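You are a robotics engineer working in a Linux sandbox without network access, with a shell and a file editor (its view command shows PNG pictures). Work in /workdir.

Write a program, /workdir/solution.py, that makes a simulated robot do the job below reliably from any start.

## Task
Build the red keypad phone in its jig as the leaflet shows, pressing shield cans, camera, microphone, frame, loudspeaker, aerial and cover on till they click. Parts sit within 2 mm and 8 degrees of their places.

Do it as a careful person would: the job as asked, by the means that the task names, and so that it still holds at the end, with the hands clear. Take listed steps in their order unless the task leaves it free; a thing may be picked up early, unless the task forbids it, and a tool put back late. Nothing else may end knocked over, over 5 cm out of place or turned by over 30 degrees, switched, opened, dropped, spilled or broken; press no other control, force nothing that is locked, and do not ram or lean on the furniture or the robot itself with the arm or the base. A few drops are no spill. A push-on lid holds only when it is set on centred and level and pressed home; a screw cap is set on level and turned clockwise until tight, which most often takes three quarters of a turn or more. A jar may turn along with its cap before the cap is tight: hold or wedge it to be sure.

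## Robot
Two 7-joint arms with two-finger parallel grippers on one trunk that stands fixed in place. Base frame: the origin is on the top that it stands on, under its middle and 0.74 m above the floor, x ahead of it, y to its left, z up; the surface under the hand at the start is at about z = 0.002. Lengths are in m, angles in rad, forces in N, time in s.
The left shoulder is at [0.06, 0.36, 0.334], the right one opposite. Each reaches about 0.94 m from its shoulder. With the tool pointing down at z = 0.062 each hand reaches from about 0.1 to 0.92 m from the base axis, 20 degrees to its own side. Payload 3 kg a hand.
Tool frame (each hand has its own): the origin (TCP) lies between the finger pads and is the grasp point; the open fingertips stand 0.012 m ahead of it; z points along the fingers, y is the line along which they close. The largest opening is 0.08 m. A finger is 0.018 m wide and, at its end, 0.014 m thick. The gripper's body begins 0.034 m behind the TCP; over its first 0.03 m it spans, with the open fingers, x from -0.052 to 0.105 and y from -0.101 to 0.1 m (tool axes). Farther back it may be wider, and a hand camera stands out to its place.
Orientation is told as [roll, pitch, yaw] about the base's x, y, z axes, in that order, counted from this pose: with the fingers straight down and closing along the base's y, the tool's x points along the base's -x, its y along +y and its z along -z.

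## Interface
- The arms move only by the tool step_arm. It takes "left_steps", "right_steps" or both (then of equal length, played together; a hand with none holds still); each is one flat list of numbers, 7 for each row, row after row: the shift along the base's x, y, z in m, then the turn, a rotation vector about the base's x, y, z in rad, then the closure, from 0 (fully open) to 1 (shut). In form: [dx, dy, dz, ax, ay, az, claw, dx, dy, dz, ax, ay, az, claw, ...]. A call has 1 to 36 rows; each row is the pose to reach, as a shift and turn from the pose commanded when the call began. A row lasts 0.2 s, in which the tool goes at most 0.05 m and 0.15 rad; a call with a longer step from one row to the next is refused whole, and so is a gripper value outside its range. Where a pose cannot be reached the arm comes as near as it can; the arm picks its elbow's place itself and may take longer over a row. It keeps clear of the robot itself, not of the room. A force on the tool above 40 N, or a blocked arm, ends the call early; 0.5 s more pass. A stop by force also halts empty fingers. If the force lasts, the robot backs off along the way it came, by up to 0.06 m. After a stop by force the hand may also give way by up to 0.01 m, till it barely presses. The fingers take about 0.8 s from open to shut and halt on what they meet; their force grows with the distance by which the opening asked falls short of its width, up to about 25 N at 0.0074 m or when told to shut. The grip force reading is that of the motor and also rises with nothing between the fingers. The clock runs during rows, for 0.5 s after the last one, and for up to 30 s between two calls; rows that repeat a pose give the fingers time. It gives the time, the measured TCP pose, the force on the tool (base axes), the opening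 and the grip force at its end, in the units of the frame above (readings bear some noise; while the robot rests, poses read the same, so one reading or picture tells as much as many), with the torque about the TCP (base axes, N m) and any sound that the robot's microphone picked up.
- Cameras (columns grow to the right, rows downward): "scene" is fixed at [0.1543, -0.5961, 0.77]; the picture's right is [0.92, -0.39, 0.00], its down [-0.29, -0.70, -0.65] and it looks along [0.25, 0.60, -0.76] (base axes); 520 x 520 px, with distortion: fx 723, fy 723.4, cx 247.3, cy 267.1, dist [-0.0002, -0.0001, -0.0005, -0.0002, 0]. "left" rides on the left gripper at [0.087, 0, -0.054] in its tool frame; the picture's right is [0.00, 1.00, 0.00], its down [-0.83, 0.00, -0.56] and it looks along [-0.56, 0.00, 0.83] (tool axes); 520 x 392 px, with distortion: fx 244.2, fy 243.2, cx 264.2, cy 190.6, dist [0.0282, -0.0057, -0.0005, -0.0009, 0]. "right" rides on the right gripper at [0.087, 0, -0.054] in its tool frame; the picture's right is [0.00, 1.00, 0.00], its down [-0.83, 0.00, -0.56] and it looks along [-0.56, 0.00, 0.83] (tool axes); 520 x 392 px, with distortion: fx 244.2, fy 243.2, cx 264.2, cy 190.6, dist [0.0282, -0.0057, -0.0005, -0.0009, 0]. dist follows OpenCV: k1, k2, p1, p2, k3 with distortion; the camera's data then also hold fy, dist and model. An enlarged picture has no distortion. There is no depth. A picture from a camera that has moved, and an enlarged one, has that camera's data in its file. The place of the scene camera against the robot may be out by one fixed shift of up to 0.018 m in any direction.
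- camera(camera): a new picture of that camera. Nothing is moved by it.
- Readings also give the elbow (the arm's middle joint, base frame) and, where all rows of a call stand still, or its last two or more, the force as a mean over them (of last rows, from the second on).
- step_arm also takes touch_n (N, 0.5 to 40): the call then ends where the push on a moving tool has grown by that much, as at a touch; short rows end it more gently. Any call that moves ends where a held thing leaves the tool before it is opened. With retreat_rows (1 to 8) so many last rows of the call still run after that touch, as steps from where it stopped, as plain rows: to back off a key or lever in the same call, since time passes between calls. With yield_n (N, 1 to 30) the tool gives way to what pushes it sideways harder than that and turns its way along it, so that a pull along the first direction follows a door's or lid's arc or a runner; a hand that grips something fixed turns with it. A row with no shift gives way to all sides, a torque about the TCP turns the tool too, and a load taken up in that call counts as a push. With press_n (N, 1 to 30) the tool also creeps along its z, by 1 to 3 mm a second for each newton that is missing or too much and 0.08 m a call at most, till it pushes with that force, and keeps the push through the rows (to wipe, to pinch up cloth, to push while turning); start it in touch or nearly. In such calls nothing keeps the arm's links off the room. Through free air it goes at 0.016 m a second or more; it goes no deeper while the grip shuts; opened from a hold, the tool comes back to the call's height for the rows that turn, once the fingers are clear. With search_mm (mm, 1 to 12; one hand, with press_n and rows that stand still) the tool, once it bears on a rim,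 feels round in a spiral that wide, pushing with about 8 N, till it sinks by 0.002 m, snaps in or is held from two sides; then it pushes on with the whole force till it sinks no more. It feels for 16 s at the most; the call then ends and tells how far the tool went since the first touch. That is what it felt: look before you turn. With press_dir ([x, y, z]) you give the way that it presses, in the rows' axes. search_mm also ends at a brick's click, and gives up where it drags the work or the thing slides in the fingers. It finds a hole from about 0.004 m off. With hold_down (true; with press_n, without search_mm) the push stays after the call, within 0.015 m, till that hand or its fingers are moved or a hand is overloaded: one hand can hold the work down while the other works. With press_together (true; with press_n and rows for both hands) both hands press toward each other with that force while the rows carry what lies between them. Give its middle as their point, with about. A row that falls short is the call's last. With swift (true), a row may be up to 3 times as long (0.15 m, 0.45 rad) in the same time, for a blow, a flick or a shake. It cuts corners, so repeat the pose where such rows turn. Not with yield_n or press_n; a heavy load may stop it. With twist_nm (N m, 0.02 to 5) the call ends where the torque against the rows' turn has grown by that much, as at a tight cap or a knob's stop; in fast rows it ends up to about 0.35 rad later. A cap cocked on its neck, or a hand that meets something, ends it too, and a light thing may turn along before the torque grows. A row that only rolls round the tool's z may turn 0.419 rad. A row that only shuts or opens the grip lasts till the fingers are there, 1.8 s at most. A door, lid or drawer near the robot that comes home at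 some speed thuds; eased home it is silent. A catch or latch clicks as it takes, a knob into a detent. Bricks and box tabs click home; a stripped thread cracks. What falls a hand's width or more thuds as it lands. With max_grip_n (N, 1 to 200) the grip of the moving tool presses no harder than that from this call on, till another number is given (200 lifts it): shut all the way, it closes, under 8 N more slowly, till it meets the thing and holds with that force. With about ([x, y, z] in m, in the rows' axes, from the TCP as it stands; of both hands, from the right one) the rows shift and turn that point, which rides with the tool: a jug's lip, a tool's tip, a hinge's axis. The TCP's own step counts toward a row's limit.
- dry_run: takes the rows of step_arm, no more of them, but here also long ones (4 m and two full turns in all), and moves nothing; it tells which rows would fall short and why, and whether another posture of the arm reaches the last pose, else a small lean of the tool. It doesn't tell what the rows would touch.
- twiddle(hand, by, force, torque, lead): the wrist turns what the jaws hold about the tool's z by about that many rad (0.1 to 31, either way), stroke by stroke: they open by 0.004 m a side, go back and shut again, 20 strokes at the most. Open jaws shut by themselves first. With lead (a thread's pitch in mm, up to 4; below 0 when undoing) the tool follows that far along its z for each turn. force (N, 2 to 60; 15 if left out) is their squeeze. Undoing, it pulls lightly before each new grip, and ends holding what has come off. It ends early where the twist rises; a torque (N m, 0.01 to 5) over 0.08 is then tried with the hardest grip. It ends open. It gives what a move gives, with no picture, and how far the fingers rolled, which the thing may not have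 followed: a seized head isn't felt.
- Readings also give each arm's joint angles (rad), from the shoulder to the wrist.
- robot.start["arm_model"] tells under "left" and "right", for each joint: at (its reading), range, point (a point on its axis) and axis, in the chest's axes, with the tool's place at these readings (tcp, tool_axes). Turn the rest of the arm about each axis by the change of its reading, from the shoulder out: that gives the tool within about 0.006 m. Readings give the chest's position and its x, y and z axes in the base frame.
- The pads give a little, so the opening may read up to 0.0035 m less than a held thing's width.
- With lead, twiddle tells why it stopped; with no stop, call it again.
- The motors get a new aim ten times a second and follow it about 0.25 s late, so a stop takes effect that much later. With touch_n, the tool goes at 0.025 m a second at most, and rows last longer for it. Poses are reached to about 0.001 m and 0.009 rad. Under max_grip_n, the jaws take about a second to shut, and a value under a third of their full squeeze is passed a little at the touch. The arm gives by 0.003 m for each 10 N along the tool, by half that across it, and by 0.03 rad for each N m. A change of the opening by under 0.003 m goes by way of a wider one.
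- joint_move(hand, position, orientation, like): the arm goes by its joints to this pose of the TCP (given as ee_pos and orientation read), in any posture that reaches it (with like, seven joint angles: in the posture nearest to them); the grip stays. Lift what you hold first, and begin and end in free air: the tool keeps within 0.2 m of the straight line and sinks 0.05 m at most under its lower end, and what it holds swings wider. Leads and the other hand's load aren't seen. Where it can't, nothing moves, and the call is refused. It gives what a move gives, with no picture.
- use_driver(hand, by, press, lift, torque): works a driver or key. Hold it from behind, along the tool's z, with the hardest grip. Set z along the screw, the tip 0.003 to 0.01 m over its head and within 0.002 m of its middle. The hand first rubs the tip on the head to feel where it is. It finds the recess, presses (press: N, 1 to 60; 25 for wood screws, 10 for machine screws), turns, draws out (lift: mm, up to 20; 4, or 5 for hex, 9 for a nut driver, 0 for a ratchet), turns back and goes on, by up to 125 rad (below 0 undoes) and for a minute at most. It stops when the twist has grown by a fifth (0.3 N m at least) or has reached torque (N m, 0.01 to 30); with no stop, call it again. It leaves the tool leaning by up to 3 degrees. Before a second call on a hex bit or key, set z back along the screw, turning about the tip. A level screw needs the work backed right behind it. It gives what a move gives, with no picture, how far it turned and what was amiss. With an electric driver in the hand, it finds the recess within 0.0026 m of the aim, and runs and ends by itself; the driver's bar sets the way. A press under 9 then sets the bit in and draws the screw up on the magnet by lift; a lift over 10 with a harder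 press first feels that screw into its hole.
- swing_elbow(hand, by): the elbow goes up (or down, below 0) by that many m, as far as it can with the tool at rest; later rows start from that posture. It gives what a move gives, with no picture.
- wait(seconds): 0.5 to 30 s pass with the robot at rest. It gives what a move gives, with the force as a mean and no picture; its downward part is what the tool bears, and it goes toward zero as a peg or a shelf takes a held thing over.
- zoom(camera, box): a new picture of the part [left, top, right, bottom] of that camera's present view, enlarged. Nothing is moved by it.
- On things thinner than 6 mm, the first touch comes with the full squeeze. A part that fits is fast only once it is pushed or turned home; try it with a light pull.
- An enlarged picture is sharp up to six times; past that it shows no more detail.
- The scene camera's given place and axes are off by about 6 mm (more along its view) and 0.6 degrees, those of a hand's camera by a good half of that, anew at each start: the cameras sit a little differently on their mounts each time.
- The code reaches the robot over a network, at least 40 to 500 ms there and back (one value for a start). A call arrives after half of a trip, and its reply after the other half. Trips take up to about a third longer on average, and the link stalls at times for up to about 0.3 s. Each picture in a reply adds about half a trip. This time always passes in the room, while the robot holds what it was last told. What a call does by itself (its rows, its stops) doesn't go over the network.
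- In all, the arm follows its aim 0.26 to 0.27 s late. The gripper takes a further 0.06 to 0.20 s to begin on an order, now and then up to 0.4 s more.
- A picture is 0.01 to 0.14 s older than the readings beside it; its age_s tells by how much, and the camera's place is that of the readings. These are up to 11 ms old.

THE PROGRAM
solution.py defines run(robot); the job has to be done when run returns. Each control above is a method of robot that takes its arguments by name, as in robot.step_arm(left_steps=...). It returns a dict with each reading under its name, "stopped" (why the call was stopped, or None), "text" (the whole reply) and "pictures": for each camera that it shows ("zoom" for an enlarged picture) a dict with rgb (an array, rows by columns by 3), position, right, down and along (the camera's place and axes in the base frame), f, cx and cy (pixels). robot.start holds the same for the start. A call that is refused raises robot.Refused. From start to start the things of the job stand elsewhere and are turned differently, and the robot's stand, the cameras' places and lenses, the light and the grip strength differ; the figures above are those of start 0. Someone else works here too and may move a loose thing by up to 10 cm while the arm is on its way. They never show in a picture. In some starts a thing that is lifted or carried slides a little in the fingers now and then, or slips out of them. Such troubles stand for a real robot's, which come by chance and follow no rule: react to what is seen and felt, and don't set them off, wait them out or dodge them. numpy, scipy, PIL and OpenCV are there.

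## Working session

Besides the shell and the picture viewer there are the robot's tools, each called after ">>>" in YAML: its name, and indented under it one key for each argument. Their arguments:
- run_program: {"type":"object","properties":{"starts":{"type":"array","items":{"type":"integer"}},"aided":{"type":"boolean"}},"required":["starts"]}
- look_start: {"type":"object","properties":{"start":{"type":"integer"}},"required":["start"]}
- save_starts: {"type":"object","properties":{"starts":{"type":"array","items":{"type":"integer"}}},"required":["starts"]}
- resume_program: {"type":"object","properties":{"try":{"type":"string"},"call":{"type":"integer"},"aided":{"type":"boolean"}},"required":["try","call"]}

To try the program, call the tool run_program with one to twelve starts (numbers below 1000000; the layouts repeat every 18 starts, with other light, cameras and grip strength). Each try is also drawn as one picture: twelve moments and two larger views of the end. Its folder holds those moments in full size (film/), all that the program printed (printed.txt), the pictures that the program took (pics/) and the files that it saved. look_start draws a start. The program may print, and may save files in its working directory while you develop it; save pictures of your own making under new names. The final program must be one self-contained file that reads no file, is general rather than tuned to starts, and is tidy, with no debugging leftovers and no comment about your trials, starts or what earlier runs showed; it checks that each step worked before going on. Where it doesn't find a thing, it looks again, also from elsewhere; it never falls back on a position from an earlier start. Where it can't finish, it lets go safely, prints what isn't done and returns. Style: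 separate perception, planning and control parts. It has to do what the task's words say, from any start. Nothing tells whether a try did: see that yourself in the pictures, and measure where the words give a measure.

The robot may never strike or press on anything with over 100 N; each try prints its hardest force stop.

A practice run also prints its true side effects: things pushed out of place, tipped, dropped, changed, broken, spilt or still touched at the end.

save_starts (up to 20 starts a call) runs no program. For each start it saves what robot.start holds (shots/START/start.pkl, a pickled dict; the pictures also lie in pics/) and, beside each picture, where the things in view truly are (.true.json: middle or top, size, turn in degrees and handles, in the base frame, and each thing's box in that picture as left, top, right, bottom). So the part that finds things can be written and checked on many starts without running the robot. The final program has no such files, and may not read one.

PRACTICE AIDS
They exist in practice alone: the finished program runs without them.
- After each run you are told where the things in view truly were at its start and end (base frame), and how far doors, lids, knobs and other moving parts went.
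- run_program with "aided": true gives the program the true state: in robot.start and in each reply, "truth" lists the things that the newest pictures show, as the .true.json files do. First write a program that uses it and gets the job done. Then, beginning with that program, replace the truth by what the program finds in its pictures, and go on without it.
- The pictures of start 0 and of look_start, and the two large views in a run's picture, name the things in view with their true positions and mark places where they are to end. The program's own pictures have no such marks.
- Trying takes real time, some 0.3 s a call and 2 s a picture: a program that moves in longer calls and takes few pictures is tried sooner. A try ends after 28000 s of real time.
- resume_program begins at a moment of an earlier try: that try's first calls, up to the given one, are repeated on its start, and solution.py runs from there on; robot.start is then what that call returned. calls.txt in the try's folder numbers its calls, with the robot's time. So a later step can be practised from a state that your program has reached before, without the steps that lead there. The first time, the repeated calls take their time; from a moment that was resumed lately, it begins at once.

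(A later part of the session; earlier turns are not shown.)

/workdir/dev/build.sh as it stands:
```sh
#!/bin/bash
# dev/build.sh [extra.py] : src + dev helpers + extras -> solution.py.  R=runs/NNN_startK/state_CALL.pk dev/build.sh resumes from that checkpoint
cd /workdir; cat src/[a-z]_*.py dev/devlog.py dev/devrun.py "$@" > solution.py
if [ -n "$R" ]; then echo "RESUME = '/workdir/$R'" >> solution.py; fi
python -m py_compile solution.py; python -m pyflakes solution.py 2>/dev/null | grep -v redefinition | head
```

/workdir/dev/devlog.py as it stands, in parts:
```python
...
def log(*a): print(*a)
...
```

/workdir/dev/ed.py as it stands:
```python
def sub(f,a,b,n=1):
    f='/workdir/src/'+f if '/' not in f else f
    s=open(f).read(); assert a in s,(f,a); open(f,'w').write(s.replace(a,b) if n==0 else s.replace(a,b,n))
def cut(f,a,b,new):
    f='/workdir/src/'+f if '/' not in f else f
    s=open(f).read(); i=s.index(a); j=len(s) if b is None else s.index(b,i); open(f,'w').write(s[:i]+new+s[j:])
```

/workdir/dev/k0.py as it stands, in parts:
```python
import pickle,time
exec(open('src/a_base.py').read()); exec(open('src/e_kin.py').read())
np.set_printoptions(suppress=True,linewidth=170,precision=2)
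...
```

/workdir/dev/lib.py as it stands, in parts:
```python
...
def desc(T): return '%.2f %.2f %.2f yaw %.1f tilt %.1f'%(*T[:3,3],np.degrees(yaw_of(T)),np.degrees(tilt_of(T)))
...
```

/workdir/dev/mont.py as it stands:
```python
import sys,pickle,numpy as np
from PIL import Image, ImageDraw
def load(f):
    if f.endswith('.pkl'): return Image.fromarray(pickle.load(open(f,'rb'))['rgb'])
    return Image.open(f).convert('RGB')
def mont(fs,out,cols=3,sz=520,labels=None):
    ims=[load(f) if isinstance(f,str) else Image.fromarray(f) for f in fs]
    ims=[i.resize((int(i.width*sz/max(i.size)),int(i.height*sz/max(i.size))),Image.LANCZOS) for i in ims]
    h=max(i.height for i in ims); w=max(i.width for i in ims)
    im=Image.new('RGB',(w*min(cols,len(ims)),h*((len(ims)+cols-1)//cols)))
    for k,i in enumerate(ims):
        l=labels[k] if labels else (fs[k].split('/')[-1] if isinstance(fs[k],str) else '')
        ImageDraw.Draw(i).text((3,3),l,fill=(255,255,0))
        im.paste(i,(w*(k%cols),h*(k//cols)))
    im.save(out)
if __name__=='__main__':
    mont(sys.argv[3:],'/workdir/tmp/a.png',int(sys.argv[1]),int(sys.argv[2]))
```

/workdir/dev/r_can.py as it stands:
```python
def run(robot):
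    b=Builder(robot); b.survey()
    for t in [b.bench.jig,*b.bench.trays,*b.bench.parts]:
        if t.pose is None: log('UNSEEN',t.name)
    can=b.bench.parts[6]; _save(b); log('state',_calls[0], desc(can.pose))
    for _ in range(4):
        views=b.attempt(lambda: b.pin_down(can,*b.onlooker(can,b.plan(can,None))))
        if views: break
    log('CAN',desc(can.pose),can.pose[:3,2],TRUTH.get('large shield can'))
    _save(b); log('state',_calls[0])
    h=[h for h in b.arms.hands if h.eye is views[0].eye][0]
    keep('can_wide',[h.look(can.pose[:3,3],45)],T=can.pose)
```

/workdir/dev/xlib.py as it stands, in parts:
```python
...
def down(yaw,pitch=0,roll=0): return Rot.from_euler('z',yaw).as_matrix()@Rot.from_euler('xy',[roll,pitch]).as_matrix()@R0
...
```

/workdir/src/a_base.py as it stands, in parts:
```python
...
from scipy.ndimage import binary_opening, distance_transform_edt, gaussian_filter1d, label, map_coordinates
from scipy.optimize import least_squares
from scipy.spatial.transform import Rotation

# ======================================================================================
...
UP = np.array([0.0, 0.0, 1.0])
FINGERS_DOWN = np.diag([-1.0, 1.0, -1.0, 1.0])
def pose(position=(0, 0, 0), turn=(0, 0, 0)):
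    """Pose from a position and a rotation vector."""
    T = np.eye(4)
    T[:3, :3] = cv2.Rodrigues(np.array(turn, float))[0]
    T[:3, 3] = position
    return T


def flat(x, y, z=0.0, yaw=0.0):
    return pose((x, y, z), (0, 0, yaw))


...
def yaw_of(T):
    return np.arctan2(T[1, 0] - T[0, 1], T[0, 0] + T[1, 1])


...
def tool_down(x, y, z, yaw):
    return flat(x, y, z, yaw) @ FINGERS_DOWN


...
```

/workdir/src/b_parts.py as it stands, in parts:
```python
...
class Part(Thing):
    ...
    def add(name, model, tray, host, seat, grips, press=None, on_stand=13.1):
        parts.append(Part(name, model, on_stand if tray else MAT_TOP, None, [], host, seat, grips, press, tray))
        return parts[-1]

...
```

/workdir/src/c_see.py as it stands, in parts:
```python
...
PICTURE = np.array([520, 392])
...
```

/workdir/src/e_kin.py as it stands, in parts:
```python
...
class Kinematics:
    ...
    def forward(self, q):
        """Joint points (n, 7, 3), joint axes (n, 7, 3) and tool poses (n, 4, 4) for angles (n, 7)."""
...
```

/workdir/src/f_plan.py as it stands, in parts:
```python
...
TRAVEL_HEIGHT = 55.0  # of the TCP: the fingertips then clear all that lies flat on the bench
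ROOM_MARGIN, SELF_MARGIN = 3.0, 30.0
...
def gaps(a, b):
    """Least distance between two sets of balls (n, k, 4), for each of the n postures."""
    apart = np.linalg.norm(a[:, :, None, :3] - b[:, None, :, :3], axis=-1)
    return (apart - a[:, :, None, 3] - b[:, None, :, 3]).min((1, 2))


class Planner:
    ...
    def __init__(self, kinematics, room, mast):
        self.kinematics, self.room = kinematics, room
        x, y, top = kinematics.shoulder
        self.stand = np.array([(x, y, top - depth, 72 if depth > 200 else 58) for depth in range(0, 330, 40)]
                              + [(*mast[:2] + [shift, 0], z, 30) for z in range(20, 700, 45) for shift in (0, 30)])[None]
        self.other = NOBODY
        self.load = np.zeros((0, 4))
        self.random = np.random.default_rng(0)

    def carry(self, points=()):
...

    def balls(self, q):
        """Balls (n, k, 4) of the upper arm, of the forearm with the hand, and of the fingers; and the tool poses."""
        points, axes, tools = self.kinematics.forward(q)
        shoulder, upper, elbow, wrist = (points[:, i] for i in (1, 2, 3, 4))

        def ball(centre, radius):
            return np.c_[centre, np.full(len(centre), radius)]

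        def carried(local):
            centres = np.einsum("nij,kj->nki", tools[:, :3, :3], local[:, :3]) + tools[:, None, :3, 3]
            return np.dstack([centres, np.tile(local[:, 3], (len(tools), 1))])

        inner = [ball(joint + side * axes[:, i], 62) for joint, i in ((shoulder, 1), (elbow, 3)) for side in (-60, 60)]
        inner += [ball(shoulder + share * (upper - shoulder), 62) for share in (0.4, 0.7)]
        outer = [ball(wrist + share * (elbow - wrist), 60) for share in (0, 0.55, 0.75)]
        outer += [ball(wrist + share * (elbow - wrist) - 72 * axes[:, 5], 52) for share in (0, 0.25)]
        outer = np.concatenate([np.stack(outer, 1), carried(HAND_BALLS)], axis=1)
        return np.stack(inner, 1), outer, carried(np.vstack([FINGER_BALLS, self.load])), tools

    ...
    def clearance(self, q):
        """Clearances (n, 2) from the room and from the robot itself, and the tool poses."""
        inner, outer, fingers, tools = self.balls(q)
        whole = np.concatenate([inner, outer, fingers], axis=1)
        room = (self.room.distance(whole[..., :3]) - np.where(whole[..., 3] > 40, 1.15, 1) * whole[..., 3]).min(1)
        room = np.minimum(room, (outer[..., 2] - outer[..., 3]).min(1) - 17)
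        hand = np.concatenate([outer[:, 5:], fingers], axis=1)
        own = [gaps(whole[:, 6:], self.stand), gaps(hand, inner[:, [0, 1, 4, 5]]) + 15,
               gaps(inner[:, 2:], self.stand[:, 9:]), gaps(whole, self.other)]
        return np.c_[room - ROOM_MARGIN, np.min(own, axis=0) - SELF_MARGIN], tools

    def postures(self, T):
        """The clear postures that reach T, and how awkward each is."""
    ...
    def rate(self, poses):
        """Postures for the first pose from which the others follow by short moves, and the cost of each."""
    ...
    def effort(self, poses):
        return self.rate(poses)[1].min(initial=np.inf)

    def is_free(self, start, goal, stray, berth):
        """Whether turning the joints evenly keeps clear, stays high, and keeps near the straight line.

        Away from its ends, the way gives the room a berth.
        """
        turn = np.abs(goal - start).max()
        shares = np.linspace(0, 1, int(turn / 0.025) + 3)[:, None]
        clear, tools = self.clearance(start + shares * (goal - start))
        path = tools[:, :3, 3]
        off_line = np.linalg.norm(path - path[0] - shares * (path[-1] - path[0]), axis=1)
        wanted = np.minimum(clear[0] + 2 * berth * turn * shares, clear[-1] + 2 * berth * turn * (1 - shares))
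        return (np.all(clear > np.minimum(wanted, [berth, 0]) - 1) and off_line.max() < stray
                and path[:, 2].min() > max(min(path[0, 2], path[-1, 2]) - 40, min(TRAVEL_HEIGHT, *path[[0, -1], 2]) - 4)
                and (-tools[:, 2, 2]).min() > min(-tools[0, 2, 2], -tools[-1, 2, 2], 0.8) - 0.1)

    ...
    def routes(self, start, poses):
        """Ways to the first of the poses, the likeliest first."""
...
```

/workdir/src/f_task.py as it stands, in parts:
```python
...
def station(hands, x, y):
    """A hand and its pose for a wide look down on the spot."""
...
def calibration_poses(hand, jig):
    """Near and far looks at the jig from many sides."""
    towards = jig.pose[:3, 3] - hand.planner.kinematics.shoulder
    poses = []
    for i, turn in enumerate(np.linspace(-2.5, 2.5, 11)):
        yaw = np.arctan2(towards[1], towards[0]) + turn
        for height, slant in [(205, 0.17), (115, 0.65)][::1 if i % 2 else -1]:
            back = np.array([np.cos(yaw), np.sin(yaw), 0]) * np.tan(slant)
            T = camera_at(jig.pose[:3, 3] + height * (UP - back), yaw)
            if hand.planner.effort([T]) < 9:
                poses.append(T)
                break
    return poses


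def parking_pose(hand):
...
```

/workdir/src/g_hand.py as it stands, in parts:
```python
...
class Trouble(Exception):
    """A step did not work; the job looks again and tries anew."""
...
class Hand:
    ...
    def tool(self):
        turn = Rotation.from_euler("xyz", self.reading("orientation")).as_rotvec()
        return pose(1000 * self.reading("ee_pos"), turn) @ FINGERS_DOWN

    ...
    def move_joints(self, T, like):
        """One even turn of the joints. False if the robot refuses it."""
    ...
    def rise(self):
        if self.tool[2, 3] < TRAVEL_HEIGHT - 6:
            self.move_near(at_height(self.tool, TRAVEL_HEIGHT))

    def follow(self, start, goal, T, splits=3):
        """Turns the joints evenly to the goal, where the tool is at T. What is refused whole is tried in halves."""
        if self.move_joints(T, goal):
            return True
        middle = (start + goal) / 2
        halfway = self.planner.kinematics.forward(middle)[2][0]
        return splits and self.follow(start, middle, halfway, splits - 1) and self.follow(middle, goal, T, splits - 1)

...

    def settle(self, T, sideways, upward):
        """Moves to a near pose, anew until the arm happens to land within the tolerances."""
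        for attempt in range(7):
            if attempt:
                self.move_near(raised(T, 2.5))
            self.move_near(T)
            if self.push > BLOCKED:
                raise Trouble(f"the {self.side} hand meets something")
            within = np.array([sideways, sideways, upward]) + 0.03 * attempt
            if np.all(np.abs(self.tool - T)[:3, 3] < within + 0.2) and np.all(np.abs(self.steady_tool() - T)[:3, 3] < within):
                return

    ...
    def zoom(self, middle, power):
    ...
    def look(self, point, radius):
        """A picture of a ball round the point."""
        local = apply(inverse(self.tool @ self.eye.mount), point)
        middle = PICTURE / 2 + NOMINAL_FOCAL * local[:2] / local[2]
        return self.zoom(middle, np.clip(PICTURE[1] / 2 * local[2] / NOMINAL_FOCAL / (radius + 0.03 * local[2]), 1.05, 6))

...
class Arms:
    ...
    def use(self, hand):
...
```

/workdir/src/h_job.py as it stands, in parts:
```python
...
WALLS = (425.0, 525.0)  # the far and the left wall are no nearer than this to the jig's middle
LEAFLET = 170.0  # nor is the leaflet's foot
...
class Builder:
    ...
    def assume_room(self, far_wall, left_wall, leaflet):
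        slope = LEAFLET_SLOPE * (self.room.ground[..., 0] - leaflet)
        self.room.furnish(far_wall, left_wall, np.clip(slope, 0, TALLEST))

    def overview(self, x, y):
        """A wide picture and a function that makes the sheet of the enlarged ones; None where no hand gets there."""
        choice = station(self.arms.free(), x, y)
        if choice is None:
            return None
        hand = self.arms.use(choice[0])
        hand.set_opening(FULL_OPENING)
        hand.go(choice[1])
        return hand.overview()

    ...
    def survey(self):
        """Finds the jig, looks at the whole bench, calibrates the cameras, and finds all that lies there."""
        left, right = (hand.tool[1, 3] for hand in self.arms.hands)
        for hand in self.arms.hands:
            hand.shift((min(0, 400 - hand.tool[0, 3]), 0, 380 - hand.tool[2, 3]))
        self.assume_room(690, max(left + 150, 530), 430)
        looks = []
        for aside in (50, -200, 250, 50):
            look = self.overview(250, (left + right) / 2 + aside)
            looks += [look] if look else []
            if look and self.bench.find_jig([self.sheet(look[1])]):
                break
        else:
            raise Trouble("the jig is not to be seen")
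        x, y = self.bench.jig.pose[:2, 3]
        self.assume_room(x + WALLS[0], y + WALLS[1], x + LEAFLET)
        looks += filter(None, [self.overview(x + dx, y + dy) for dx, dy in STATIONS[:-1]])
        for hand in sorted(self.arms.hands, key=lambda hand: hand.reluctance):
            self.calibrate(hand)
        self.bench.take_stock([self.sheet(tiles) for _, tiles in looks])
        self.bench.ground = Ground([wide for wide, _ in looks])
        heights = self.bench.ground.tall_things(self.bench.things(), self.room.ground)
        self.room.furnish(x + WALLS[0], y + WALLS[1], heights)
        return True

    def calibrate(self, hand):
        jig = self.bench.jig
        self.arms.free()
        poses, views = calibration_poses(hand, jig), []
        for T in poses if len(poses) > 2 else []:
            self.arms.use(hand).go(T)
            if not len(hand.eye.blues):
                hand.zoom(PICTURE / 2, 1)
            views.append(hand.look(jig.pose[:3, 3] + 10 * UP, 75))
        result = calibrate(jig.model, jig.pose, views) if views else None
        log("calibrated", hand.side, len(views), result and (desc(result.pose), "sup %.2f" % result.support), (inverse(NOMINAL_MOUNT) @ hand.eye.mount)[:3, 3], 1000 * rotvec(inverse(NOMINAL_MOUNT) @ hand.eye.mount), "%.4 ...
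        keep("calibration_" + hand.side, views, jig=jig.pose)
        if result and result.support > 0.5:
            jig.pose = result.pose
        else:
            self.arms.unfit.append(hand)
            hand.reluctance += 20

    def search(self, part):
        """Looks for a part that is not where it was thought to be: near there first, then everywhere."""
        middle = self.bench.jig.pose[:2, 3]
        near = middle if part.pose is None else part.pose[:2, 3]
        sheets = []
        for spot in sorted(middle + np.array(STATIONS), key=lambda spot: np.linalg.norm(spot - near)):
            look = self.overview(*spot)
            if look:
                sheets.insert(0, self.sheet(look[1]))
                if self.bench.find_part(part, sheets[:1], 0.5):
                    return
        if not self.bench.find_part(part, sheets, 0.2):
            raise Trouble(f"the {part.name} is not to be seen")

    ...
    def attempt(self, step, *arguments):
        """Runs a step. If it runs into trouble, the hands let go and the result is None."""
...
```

>>> resume_program:
  try: "034_start4"
  call: 52
  aided: true

```text
start 4: the program ran to its end; ended at 120 s after 22 calls; force stops 0; side effects: none; picture: runs/035_start4/film.png
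truly, at the start (base frame, m): front shell middle [0.452, 0.708, 0.006], turned 133.0 degrees; earpiece middle [0.193, 0.27, 0.015], turned -75.0 degrees; earphone jack middle [0.183, 0.126, 0.016], turned -75.0 degrees; torch module middle [0.101, 0.248, 0.016], turned -75.0 degrees; sim card middle [0.133, 0.126, 0.013], turned -75.0 degrees; phone battery middle [0.443, 0.084, 0.006], turned -72.0 degrees; large shield can middle [0.144, 0.09, 0.006], turned -41.0 degrees; small shield can middle [0.217, 0.179, 0.012], turned -75.0 degrees; inner frame middle [0.38, 0.409, 0.005], turned 7.0 degrees; round loudspeaker middle [0.159, 0.217, 0.016], turned -75.0 degrees; aerial middle [0.117, 0.188, 0.015], turned -75.0 degrees; back cover middle [0.398, 0.231, 0.008], turned -8.0 degrees; leaflet middle [0.552, 0.355, 0.135], turned -90.0 degrees; eyecup middle [0.435, -0.08, 0.012], turned -90.0 degrees; pillar middle [0.345, -0.095, 0.086], turned -90.0 degrees; clamp knob middle [0.315, 0.0, 0.014], turned -90.0 degrees
truly, at the end (base frame, m): front shell middle [0.452, 0.708, 0.006], turned 133.0 degrees; earpiece middle [0.193, 0.27, 0.015], turned -75.0 degrees; earphone jack middle [0.183, 0.126, 0.016], turned -75.0 degrees; torch module middle [0.101, 0.248, 0.016], turned -75.0 degrees; sim card middle [0.133, 0.126, 0.013], turned -75.0 degrees; phone battery middle [0.443, 0.084, 0.006], turned -72.0 degrees; large shield can middle [0.144, 0.09, 0.006], turned -41.0 degrees; small shield can middle [0.217, 0.179, 0.012], turned -75.0 degrees; inner frame middle [0.38, 0.409, 0.005], turned 7.0 degrees; round loudspeaker middle [0.159, 0.217, 0.016], turned -75.0 degrees; aerial middle [0.117, 0.188, 0.015], turned -75.0 degrees; back cover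 middle [0.398, 0.231, 0.008], turned -8.0 degrees; small parts mat middle [0.165, 0.194, 0.008], turned -75.0 degrees; ribbed parts mat middle [0.122, 0.556, 0.007], turned -101.0 degrees; leaflet middle [0.552, 0.355, 0.135], turned -90.0 degrees; clamp knob middle [0.315, 0.0, 0.014], turned -90.0 degrees
e; nothing moved
REF [ 0.86 -0.21 -0.54  2.85  2.79 -0.49  1.79] -> [ 0.97 -0.24 -0.63  2.85  2.77 -0.5   1.84] self [9. 9. 8. 8. 7. 7. 7. 6. 6.] room 162 got 
refused it found no way there; nothing moved
REF [ 0.86 -0.21 -0.54  2.85  2.79 -0.49  1.79] -> [ 0.94 -0.23 -0.61  2.85  2.77 -0.5   1.83] self [9. 9. 9. 8. 8. 8. 8. 7. 7.] room 162 got 
the left hand finds no way
pose 264.89 370.92 63.30 yaw -83.2 tilt 0.0
OK  [ 0.86 -0.21 -0.54  2.85  2.79 -0.49  1.79] -> [ 0.41 -0.15 -0.63  2.85 -0.21  0.42  1.41] self [ 9. 47. 67. 85. 85. 85. 85. 85. 85.] room 30 got [-0.03  0.01  0.04  0.    0.01 -0.   -0.  ]
OK  [ 0.38 -0.14 -0.59  2.85 -0.2   0.42  1.41] -> [ 0.56  0.2  -0.89  2.87 -2.33 -0.21  0.58] self [85. 69. 50. 34. 22. 17. 19. 27.  3.] room 27 got [ 0.   -0.01 -0.01  0.01  0.02  0.01 -0.03]
pose 294.78 328.21 153.30 yaw -54.5 tilt 0.0
OK  [ 0.56  0.19 -0.9   2.88 -2.31 -0.21  0.55] -> [-1.17 -0.19  1.18  2.7  -2.79 -0.54  1.89] self [ 3.  9. 24. 41. 56. 63. 66. 58. 53.] room 77 got [-0.04 -0.01  0.02  0.    0.03 -0.   -0.04]
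pose 264.17 370.40 63.30 yaw -25.9 tilt 0.0
OK  [-1.21 -0.21  1.21  2.71 -2.76 -0.54  1.84] -> [ 0.41  0.19 -0.67  2.83 -2.53 -0.2   1.83] self [53. 57. 64. 68. 59. 48. 33. 21. 13.] room 77 got [-0.05 -0.    0.05 -0.   -0.02  0.    0.02]
pose 264.21 369.52 63.30 yaw 31.4 tilt 0.0
OK  [ 0.36  0.18 -0.63  2.83 -2.56 -0.2   1.86] -> [ 0.36  0.18 -0.59  2.82 -2.61 -0.2  -3.35] self [13.  5.  1. 37. 65. 36.  1.  5. 13.] room 77 got [-0.21 -0.01  0.3  -0.03 -0.27  0.    0.35]
pose 290.61 414.46 153.30 yaw 60.1 tilt 0.0
OK  [ 0.14  0.17 -0.29  2.78 -2.88 -0.2  -3.  ] -> [-1.5  -0.18  1.16  2.7  -2.82 -0.53 -2.72] self [12. 28. 45. 58. 66. 68. 64. 58. 54.] room 77 got [-0.01  0.    0.01 -0.   -0.01 -0.    0.01]
pose 264.98 369.08 63.30 yaw 88.7 tilt 0.0
OK  [-1.51 -0.17  1.17  2.7  -2.83 -0.54 -2.71] -> [ 0.33  0.18 -0.56  2.81 -2.64 -0.2  -2.3 ] self [55. 59. 60. 54. 47. 35. 23. 12.  3.] room 77 got [-0.11 -0.    0.15 -0.02 -0.12 -0.    0.16]
pose 241.42 415.57 153.30 yaw 117.4 tilt 0.0
OK  [ 0.22  0.18 -0.41  2.79 -2.76 -0.2  -2.14] -> [-1.18 -0.27  0.73  2.86 -2.77 -0.52 -1.88] self [ 3.  7. 12. 17. 20. 17. 13.  8.  0.] room 77 got [-0.01 -0.    0.01 -0.    0.   -0.   -0.  ]
pose 265.77 369.48 63.30 yaw 146.0 tilt 0.0
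OK  [-1.19 -0.28  0.74  2.85 -2.77 -0.52 -1.89] -> [ 0.33  0.18 -0.56  2.81 -2.64 -0.2  -1.31] self [-0. 11. 20. 29. 38. 42. 42. 41. 40.] room 77 got [-0.04 -0.    0.07 -0.01 -0.09 -0.    0.12]
the left hand finds no way
```

```bash
cd /workdir && head -32 runs/035_start4/printed.txt | grep -v ^refused | cut -c1-200; python - <<'E'
import pickle,numpy as np
s=pickle.load(open('/workdir/shots/4/start.pkl','rb')); print(np.round(s['arm_model']['left']['range'],2))
E
```

```text
pose 265.71 370.59 63.30 yaw -140.5 tilt 0.0
OK  [-0.48  0.2   0.63  2.81  2.57 -0.21  1.39] -> [-0.46  0.19  0.6   2.81  2.6  -0.2   1.36] self [43. 42. 42. 41. 41. 41. 40. 40. 40.] room 77 got [-0.02  0.01  0.02 -0.   -0.02 -0.01  0.02]
pose 245.92 322.37 153.30 yaw -111.8 tilt 0.0
REF [-0.48  0.19  0.63  2.81  2.57 -0.21  1.38] -> [ 1.08 -0.27 -0.73  2.86  2.77 -0.52  1.89] self [41. 42. 43. 43. 39. 30. 20. 11.  0.] room 77 got 
OK  [-0.48  0.19  0.63  2.81  2.57 -0.21  1.38] -> [ 0.3  -0.04 -0.05  2.83  2.67 -0.37  1.63] self [41. 41. 42. 42. 43. 43. 43. 43. 39.] room 77 got [-0.36  0.    0.34 -0.01  0.03  0.   -0.05]
REF [-0.06 -0.04  0.29  2.83  2.71 -0.36  1.59] -> [ 1.08 -0.27 -0.73  2.86  2.77 -0.52  1.89] self [39. 36. 32. 28. 23. 18. 13.  7.  0.] room 128 got 
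OK  [-0.06 -0.04  0.29  2.83  2.71 -0.36  1.59] -> [ 0.69 -0.16 -0.39  2.84  2.72 -0.44  1.76] self [39. 38. 36. 34. 31. 29. 26. 24. 20.] room 128 got [-0.03  0.01  0.03 -0.    0.01  0.   -0.02]
REF [ 0.66 -0.15 -0.36  2.84  2.74 -0.44  1.74] -> [ 1.08 -0.27 -0.73  2.86  2.77 -0.52  1.89] self [20. 18. 16. 13. 11.  9.  6.  3.  0.] room 153 got 
OK  [ 0.66 -0.15 -0.36  2.84  2.74 -0.44  1.74] -> [ 0.89 -0.21 -0.56  2.85  2.75 -0.48  1.82] self [20. 19. 18. 17. 16. 15. 13. 12. 11.] room 153 got [-0.03  0.01  0.02 -0.    0.02  0.   -0.02]
REF [ 0.86 -0.21 -0.54  2.85  2.77 -0.48  1.8 ] -> [ 1.08 -0.27 -0.73  2.86  2.77 -0.52  1.89] self [11. 10.  9.  7.  6.  4.  3.  2.  0.] room 160 got 
REF [ 0.86 -0.21 -0.54  2.85  2.77 -0.48  1.8 ] -> [ 1.08 -0.27 -0.73  2.86  2.77 -0.52  1.89] self [11. 10.  9.  7.  6.  4.  3.  2.  0.] room 160 got 
REF [ 0.86 -0.21 -0.54  2.85  2.77 -0.48  1.8 ] -> [ 0.97 -0.24 -0.63  2.85  2.77 -0.5   1.84] self [11. 10. 10.  9.  9.  8.  7.  6.  6.] room 160 got 
OK  [ 0.86 -0.21 -0.54  2.85  2.77 -0.48  1.8 ] -> [ 0.91 -0.22 -0.58  2.85  2.77 -0.49  1.82] self [11. 11. 10. 10. 10. 10.  9.  9.  9.] room 160 got [-0.05  0.01  0.04 -0.    0.02  0.   -0.03]
REF [ 0.86 -0.21 -0.54  2.85  2.79 -0.49  1.79] -> [ 0.97 -0.24 -0.63  2.85  2.77 -0.5   1.84] self [9. 9. 8. 8. 7. 7. 7. 6. 6.] room 162 got 
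REF [ 0.86 -0.21 -0.54  2.85  2.79 -0.49  1.79] -> [ 0.94 -0.23 -0.61  2.85  2.77 -0.5   1.83] self [9. 9. 9. 8. 8. 8. 8. 7. 7.] room 162 got 
the left hand finds no way
pose 264.89 370.92 63.30 yaw -83.2 tilt 0.0
OK  [ 0.86 -0.21 -0.54  2.85  2.79 -0.49  1.79] -> [ 0.41 -0.15 -0.63  2.85 -0.21  0.42  1.41] self [ 9. 47. 67. 85. 85. 85. 85. 85. 85.] room 30 got [-0.03  0.01  0.04  0.    0.01 -0.   -0.  ]
OK  [ 0.38 -0.14 -0.59  2.85 -0.2   0.42  1.41] -> [ 0.56  0.2  -0.89  2.87 -2.33 -0.21  0.58] self [85. 69. 50. 34. 22. 17. 19. 27.  3.] room 27 got [ 0.   -0.01 -0.01  0.01  0.02  0.01 -0.03]
pose 294.78 328.21 153.30 yaw -54.5 tilt 0.0
OK  [ 0.56  0.19 -0.9   2.88 -2.31 -0.21  0.55] -> [-1.17 -0.19  1.18  2.7  -2.79 -0.54  1.89] self [ 3.  9. 24. 41. 56. 63. 66. 58. 53.] room 77 got [-0.04 -0.01  0.02  0.    0.03 -0.   -0.04]
pose 264.17 370.40 63.30 yaw -25.9 tilt 0.0
OK  [-1.21 -0.21  1.21  2.71 -2.76 -0.54  1.84] -> [ 0.41  0.19 -0.67  2.83 -2.53 -0.2   1.83] self [53. 57. 64. 68. 59. 48. 33. 21. 13.] room 77 got [-0.05 -0.    0.05 -0.   -0.02  0.    0.02]
pose 264.21 369.52 63.30 yaw 31.4 tilt 0.0
[[-2.86  2.86]
 [-1.73  1.73]
 [-2.86  2.86]
 [ 0.1   3.04]
 [-2.86  2.86]
 [-0.58  3.12]
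 [-3.65  2.08]]
```

```bash
cd /workdir && cat > tmp/t.py <<'E'
import sys; sys.path.insert(0,'/workdir/dev')
exec(open('/workdir/dev/lib.py').read())
class R: start=pickle.load(open('/workdir/shots/4/start.pkl','rb'))
b=Builder(R); x,y=265.,370.
b.assume_room(x + WALLS[0], y + WALLS[1], x + LEAFLET)
h=b.arms.hands[0]; P=h.planner
q0=np.array([0.29,0.18,-0.49,2.80,-2.73,-0.2,-1.19])
T=parking_pose(h); print(desc(T@FINGERS_DOWN))
goals,cost=P.rate([T]); c=cost+0.6*np.linalg.norm(goals-q0,axis=1)
for i in np.argsort(c)[:8]: print(goals[i],cost[i],c[i])
g=goals[c.argmin()]
s=np.linspace(0,1,11)[:,None]; cl,tools=P.clearance(q0+s*(g-q0)); print(np.c_[cl,tools[:,:3,3],-tools[:,2,2]])
t=time.time(); print(list(P.routes(q0,[T])),time.time()-t)
t=time.time()
for _ in range(20): P.is_free(q0,g,100,0)
print((time.time()-t)/20)
t=time.time()
for _ in range(20): P.postures(T)
print((time.time()-t)/20)
E
python tmp/t.py
```

```text
220.06 637.25 430.00 yaw 60.0 tilt 0.0
[-1.05 -0.77 -0.    2.5  -0.    1.41  0.  ] 0.00026079274136713514 2.2821416596195188
[-0.95 -0.77 -0.07  2.5  -0.05  1.41  0.05] 0.2351349234085376 2.4819659769276763
[-1.14 -0.77  0.07  2.5   0.05  1.41 -0.05] 0.2354568239337251 2.5562964927274865
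[-0.86 -0.78 -0.14  2.5  -0.1   1.41  0.1 ] 0.47005705030903494 2.686121393175834
[-1.24 -0.78  0.14  2.5   0.1   1.41 -0.1 ] 0.47037855993466315 2.8336606041597245
[-0.76 -0.79 -0.21  2.5  -0.15  1.42  0.16] 0.7042074197736343 2.894093111944755
[-0.67 -0.8  -0.27  2.5  -0.2   1.43  0.21] 0.93713941277878 3.1056603730968364
[-1.33 -0.79  0.21  2.5   0.15  1.42 -0.16] 0.7045280395254689 3.113282742483916
[[ 77.2   36.8  262.75 370.99  63.48   1.  ]
 [ 79.77  76.44 347.61 390.1   80.89   0.97]
 [ 52.92  68.47 415.8  442.36 119.06   0.88]
 [ 44.11  65.28 452.21 516.07 170.34   0.79]
 [ 70.4   68.46 451.26 594.45 225.74   0.72]
 [131.46  78.62 417.61 660.9  277.28   0.71]
 [143.16  95.23 363.82 703.7  320.02   0.74]
 [111.42 116.86 305.71 718.37 352.97   0.82]
 [107.52 131.58 257.48 707.41 378.86   0.9 ]
 [135.73 101.22 228.09 677.75 402.74   0.97]
 [184.37  69.64 220.06 637.27 430.01   1.  ]]
[[array([-0.4 , -0.22, -0.31,  2.55, -0.09,  0.81, -1.68]), array([-1.42, -0.8 ,  0.27,  2.5 ,  0.2 ,  1.43, -0.21])]] 7.203542232513428
0.006165695190429687
0.006160080432891846
```

```bash
cd /workdir && cat > tmp/e.py <<'E'
import sys; sys.path.insert(0,'/workdir/dev')
from ed import *
sub('a_base.py',"from scipy.optimize import least_squares\n","from scipy.optimize import least_squares\nfrom scipy.sparse.csgraph import dijkstra\n")
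sub('f_plan.py',"        self.load = np.zeros((0, 4))\n","        self.load = np.zeros((0, 4))\n        self.refused = np.full((1, 7), 9.0)  # postures that the robot would not take\n")
sub('f_plan.py',"    def balls(self, q):",'''    def shun(self, q):
        self.refused = np.vstack([self.refused, q])

    def balls(self, q):''')
sub('f_plan.py',"gaps(inner[:, 2:], self.stand[:, 9:]), gaps(whole, self.other)]","gaps(inner[:, 2:], self.stand[:, 9:]), gaps(whole, self.other),\n               SELF_MARGIN + 100 * (np.abs(np.atleast_2d(q)[:, None] - self.refused).max(-1).min(1) - 0.2)]")
cut('f_plan.py',"    def is_free(",None,'''    def is_free(self, start, goal, berth):
        """Whether turning the joints evenly keeps clear, stays high, and keeps near the straight line.

        Away from its ends, the way gives the room a berth.
        """
        turn = np.abs(goal - start).max()
        shares = np.linspace(0, 1, int(turn / 0.025) + 3)[:, None]
        clear, tools = self.clearance(start + shares * (goal - start))
        path = tools[:, :3, 3]
        off_line = np.linalg.norm(path - path[0] - shares * (path[-1] - path[0]), axis=1)
        wanted = np.minimum(clear[0] + 2 * berth * turn * shares, clear[-1] + 2 * berth * turn * (1 - shares))
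        return (np.all(clear > np.minimum(wanted, [berth, berth / 2]) - 1) and off_line.max() < 150
                and path[:, 2].min() > max(min(path[0, 2], path[-1, 2]) - 40, min(TRAVEL_HEIGHT, *path[[0, -1], 2]) - 4)
                and (-tools[:, 2, 2]).min() > min(-tools[0, 2, 2], -tools[-1, 2, 2], 0.8) - 0.1)

    def waypoints(self, start, goal, spread, count):
        """Clear postures scattered round the way between two others, with the fingers down."""
        found = []
        for share in self.random.uniform(-0.2, 1.2, count).clip(0, 1):
            middle = start + share * (goal - start)
            first, there, last = self.kinematics.forward([start, middle, goal])[2]
            spot = first[:3, 3] + share * (last[:3, 3] - first[:3, 3]) + self.random.normal(0, spread, 3) * [1, 1, 0]
            height = max(spot[2], TRAVEL_HEIGHT + 4) + abs(self.random.normal(0, 1.5 * spread))
            yaw = yaw_of(there @ FINGERS_DOWN) + self.random.normal(0, spread / 100)
            q, cost = self.postures(tool_down(*spot[:2], height, yaw))
            if len(q):
                found += [q[np.argmin(np.linalg.norm(q - near, axis=1) + 0.15 * cost)] for near in (start, middle, goal)]
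        return np.unique(np.reshape(found, (-1, 7)), axis=0)

    def route(self, start, goal, berth, spread, count):
        """The shortest free chain of postures to the goal, over scattered waypoints; None where there is none."""
        nodes = np.vstack([start, goal, self.waypoints(start, goal, spread, count)])
        lengths = np.linalg.norm((nodes[:, None] - nodes) * [1, 1, 1, 1, 1, 1, 0.5], axis=-1)
        lengths = 0.4 + lengths + 0.1 * lengths**2
        free = set()
        for _ in range(4 * count + 1):
            total, onward = dijkstra(lengths, indices=1, return_predecessors=True)
            if np.isinf(total[0]):
                return None
            chain = [0]
            while chain[-1] != 1:
                chain.append(onward[chain[-1]])
            for a, b in zip(chain, chain[1:]):
                if (a, b) not in free and not self.is_free(nodes[a], nodes[b], berth):
                    lengths[a, b] = lengths[b, a] = np.inf
                    break
                free.add((a, b))
            else:
                return list(nodes[chain[1:]])
        return None

    def way_to(self, start, poses):
        """Postures that lead to the first of the poses; None where there are none."""
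        goals, cost = self.rate(poses)
        cost = cost + 0.6 * np.linalg.norm(goals - start, axis=1)
        for _ in range(4):
            if not np.isfinite(cost).any():
                break
            goal = goals[cost.argmin()]
            for search in ((20, 0, 0), (20, 25, 8), (20, 70, 25), (0, 25, 10), (0, 100, 70)):
                way = self.route(start, goal, *search)
                if way:
                    return way
            cost[np.abs(goals - goal).max(1) < 0.3] = np.inf
        return None


''')
cut('g_hand.py',"    def follow(","    def settle(",'''    def follow(self, goal, T=None, splits=3):
        """Turns the joints evenly to the goal, where the tool is at T. What is refused whole is tried in halves."""
        if self.move_joints(self.planner.kinematics.forward(goal)[2][0] if T is None else T, goal):
            return True
        if not splits:
            self.planner.shun(goal)
        return splits and self.follow((self.joints + goal) / 2, None, splits - 1) and self.follow(goal, T, splits - 1)

    def go(self, *poses):
        """Travels to the first pose, in a posture from which the others can be reached."""
        if np.abs(poses[0] - self.tool)[:3, :3].max() < 0.1 and np.linalg.norm(poses[0][:3, 3] - self.tool[:3, 3]) < 2:
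            return
        self.rise()
        self.swaying = True
        for _ in range(4):
            way = self.planner.way_to(self.joints, poses)
            if way is None:
                break
            if all(self.follow(q) for q in way[:-1]) and self.follow(way[-1], poses[0]):
                return
        raise Trouble(f"the {self.side} hand finds no way")

''')
E
python tmp/e.py; cat > tmp/t.py <<'E'
import sys; sys.path.insert(0,'/workdir/dev')
exec(open('/workdir/dev/lib.py').read())
for k,(x,y) in ((4,(265.,370.)),(7,(315.,420.)),(12,(315,320)),(0,(315,20))):
  class R: start=pickle.load(open(f'/workdir/shots/{k}/start.pkl','rb'))
  b=Builder(R)
  b.assume_room(x + WALLS[0], y + WALLS[1], x + LEAFLET); b.bench.jig.pose=flat(x,y,2,-np.pi/2)
  for h in b.arms.hands:
    P=h.planner; pk=parking_pose(h); q=P.postures(pk); q=q[0][q[1].argmin()]
    out=[]
    for T in calibration_poses(h,b.bench.jig)+[pk]:
        t=time.time(); w=P.way_to(q,[T]); out.append('%s/%.1f/%.1fs'%(w and len(w),P.effort([T]),time.time()-t))
        if w: q=w[-1]
    print(k,h.side,*out)
E
python tmp/t.py
```

```text
4 left 2/1.4/1.5s 1/8.3/0.0s 2/4.8/0.2s 1/5.0/0.0s 1/3.0/0.0s 2/3.0/0.3s 1/5.0/0.0s 1/4.8/0.0s 2/8.3/0.1s 1/1.4/0.0s 2/0.0/1.5s
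4 right 2/1.5/0.6s 2/6.0/0.2s 1/1.1/0.0s 1/1.1/0.0s 1/1.1/0.0s 1/1.2/0.0s 1/1.1/0.0s 1/2.0/0.0s 1/1.2/0.0s 1/1.3/0.0s 1/1.2/0.0s 2/0.0/0.2s
7 left 2/1.5/0.1s 1/5.2/0.0s 1/1.5/0.0s 2/5.0/0.1s 1/1.5/0.0s 1/2.7/0.0s 1/1.5/0.0s 1/4.9/0.0s 1/1.5/0.0s 1/5.2/0.0s 1/1.5/0.0s 2/0.0/0.1s
7 right 2/2.3/0.4s 2/7.1/0.1s 3/5.4/0.1s 1/1.1/0.0s 3/0.0/1.8s
12 left 2/1.5/0.6s 1/5.1/0.0s 2/1.5/0.1s 2/5.3/0.1s 1/1.5/0.0s 1/3.1/0.0s 1/1.5/0.0s 1/5.4/0.0s 1/1.5/0.0s 1/5.1/0.0s 1/1.5/0.0s 2/0.0/0.4s
12 right 2/1.5/0.6s 1/2.5/0.0s 1/0.8/0.0s 1/0.6/0.0s 1/0.9/0.0s 1/0.8/0.0s 1/0.8/0.0s 1/1.1/0.0s 1/0.8/0.0s 1/0.8/0.0s 1/0.8/0.0s 3/0.0/0.2s
0 left 1/0.0/0.0s 1/0.2/0.0s 1/0.0/0.0s 1/0.1/0.0s 1/0.0/0.0s 1/0.0/0.0s 1/0.1/0.0s 1/0.0/0.0s 1/0.0/0.0s 1/0.2/0.0s 1/0.9/0.0s 2/0.0/0.1s
0 right 2/1.0/0.1s 1/0.2/0.0s 1/0.0/0.0s 1/0.1/0.0s 1/0.1/0.0s 1/0.0/0.0s 1/0.1/0.0s 1/0.1/0.0s 1/0.0/0.0s 1/0.0/0.0s 1/0.0/0.0s 2/0.0/0.1s
```

```bash
cd /workdir && cat > tmp/e.py <<'E'
import sys; sys.path.insert(0,'/workdir/dev')
from ed import *
sub('h_job.py','''        """A wide picture and a function that makes the sheet of the enlarged ones; None where no hand gets there."""
        choice = station(self.arms.free(), x, y)
        if choice is None:
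            return None
''','''        """A wide picture of the bench round the spot, and enlarged ones."""
        choice = station(self.arms.free(), x, y)
        if choice is None:
            raise Trouble("no hand gets to a place to look from")
''')
sub('h_job.py',"look = self.overview(250, (left + right) / 2 + aside)","look = self.attempt(self.overview, 250, (left + right) / 2 + aside)")
sub('h_job.py',"[self.overview(x + dx, y + dy) for","[self.attempt(self.overview, x + dx, y + dy) for")
sub('h_job.py',"look = self.overview(*spot)","look = self.attempt(self.overview, *spot)")
cut('h_job.py',"    def calibrate(self, hand):","        log(\"calibrated\"",'''    def look_at_jig(self, hand, T):
        self.arms.use(hand).go(T)
        if not len(hand.eye.blues):
            hand.zoom(PICTURE / 2, 1)
        return hand.look(self.bench.jig.pose[:3, 3] + 10 * UP, 75)

    def calibrate(self, hand):
        jig = self.bench.jig
        self.arms.free()
        views = list(filter(None, [self.attempt(self.look_at_jig, hand, T) for T in calibration_poses(hand, jig)]))
        result = calibrate(jig.model, jig.pose, views) if len(views) > 2 else None
''')
sub('f_task.py',"if hand.planner.effort([T]) < 9:","if hand.planner.effort([T]) < 7.5:")
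E
python tmp/e.py; dev/build.sh dev/r_can.py
```

```text
(no output)
```

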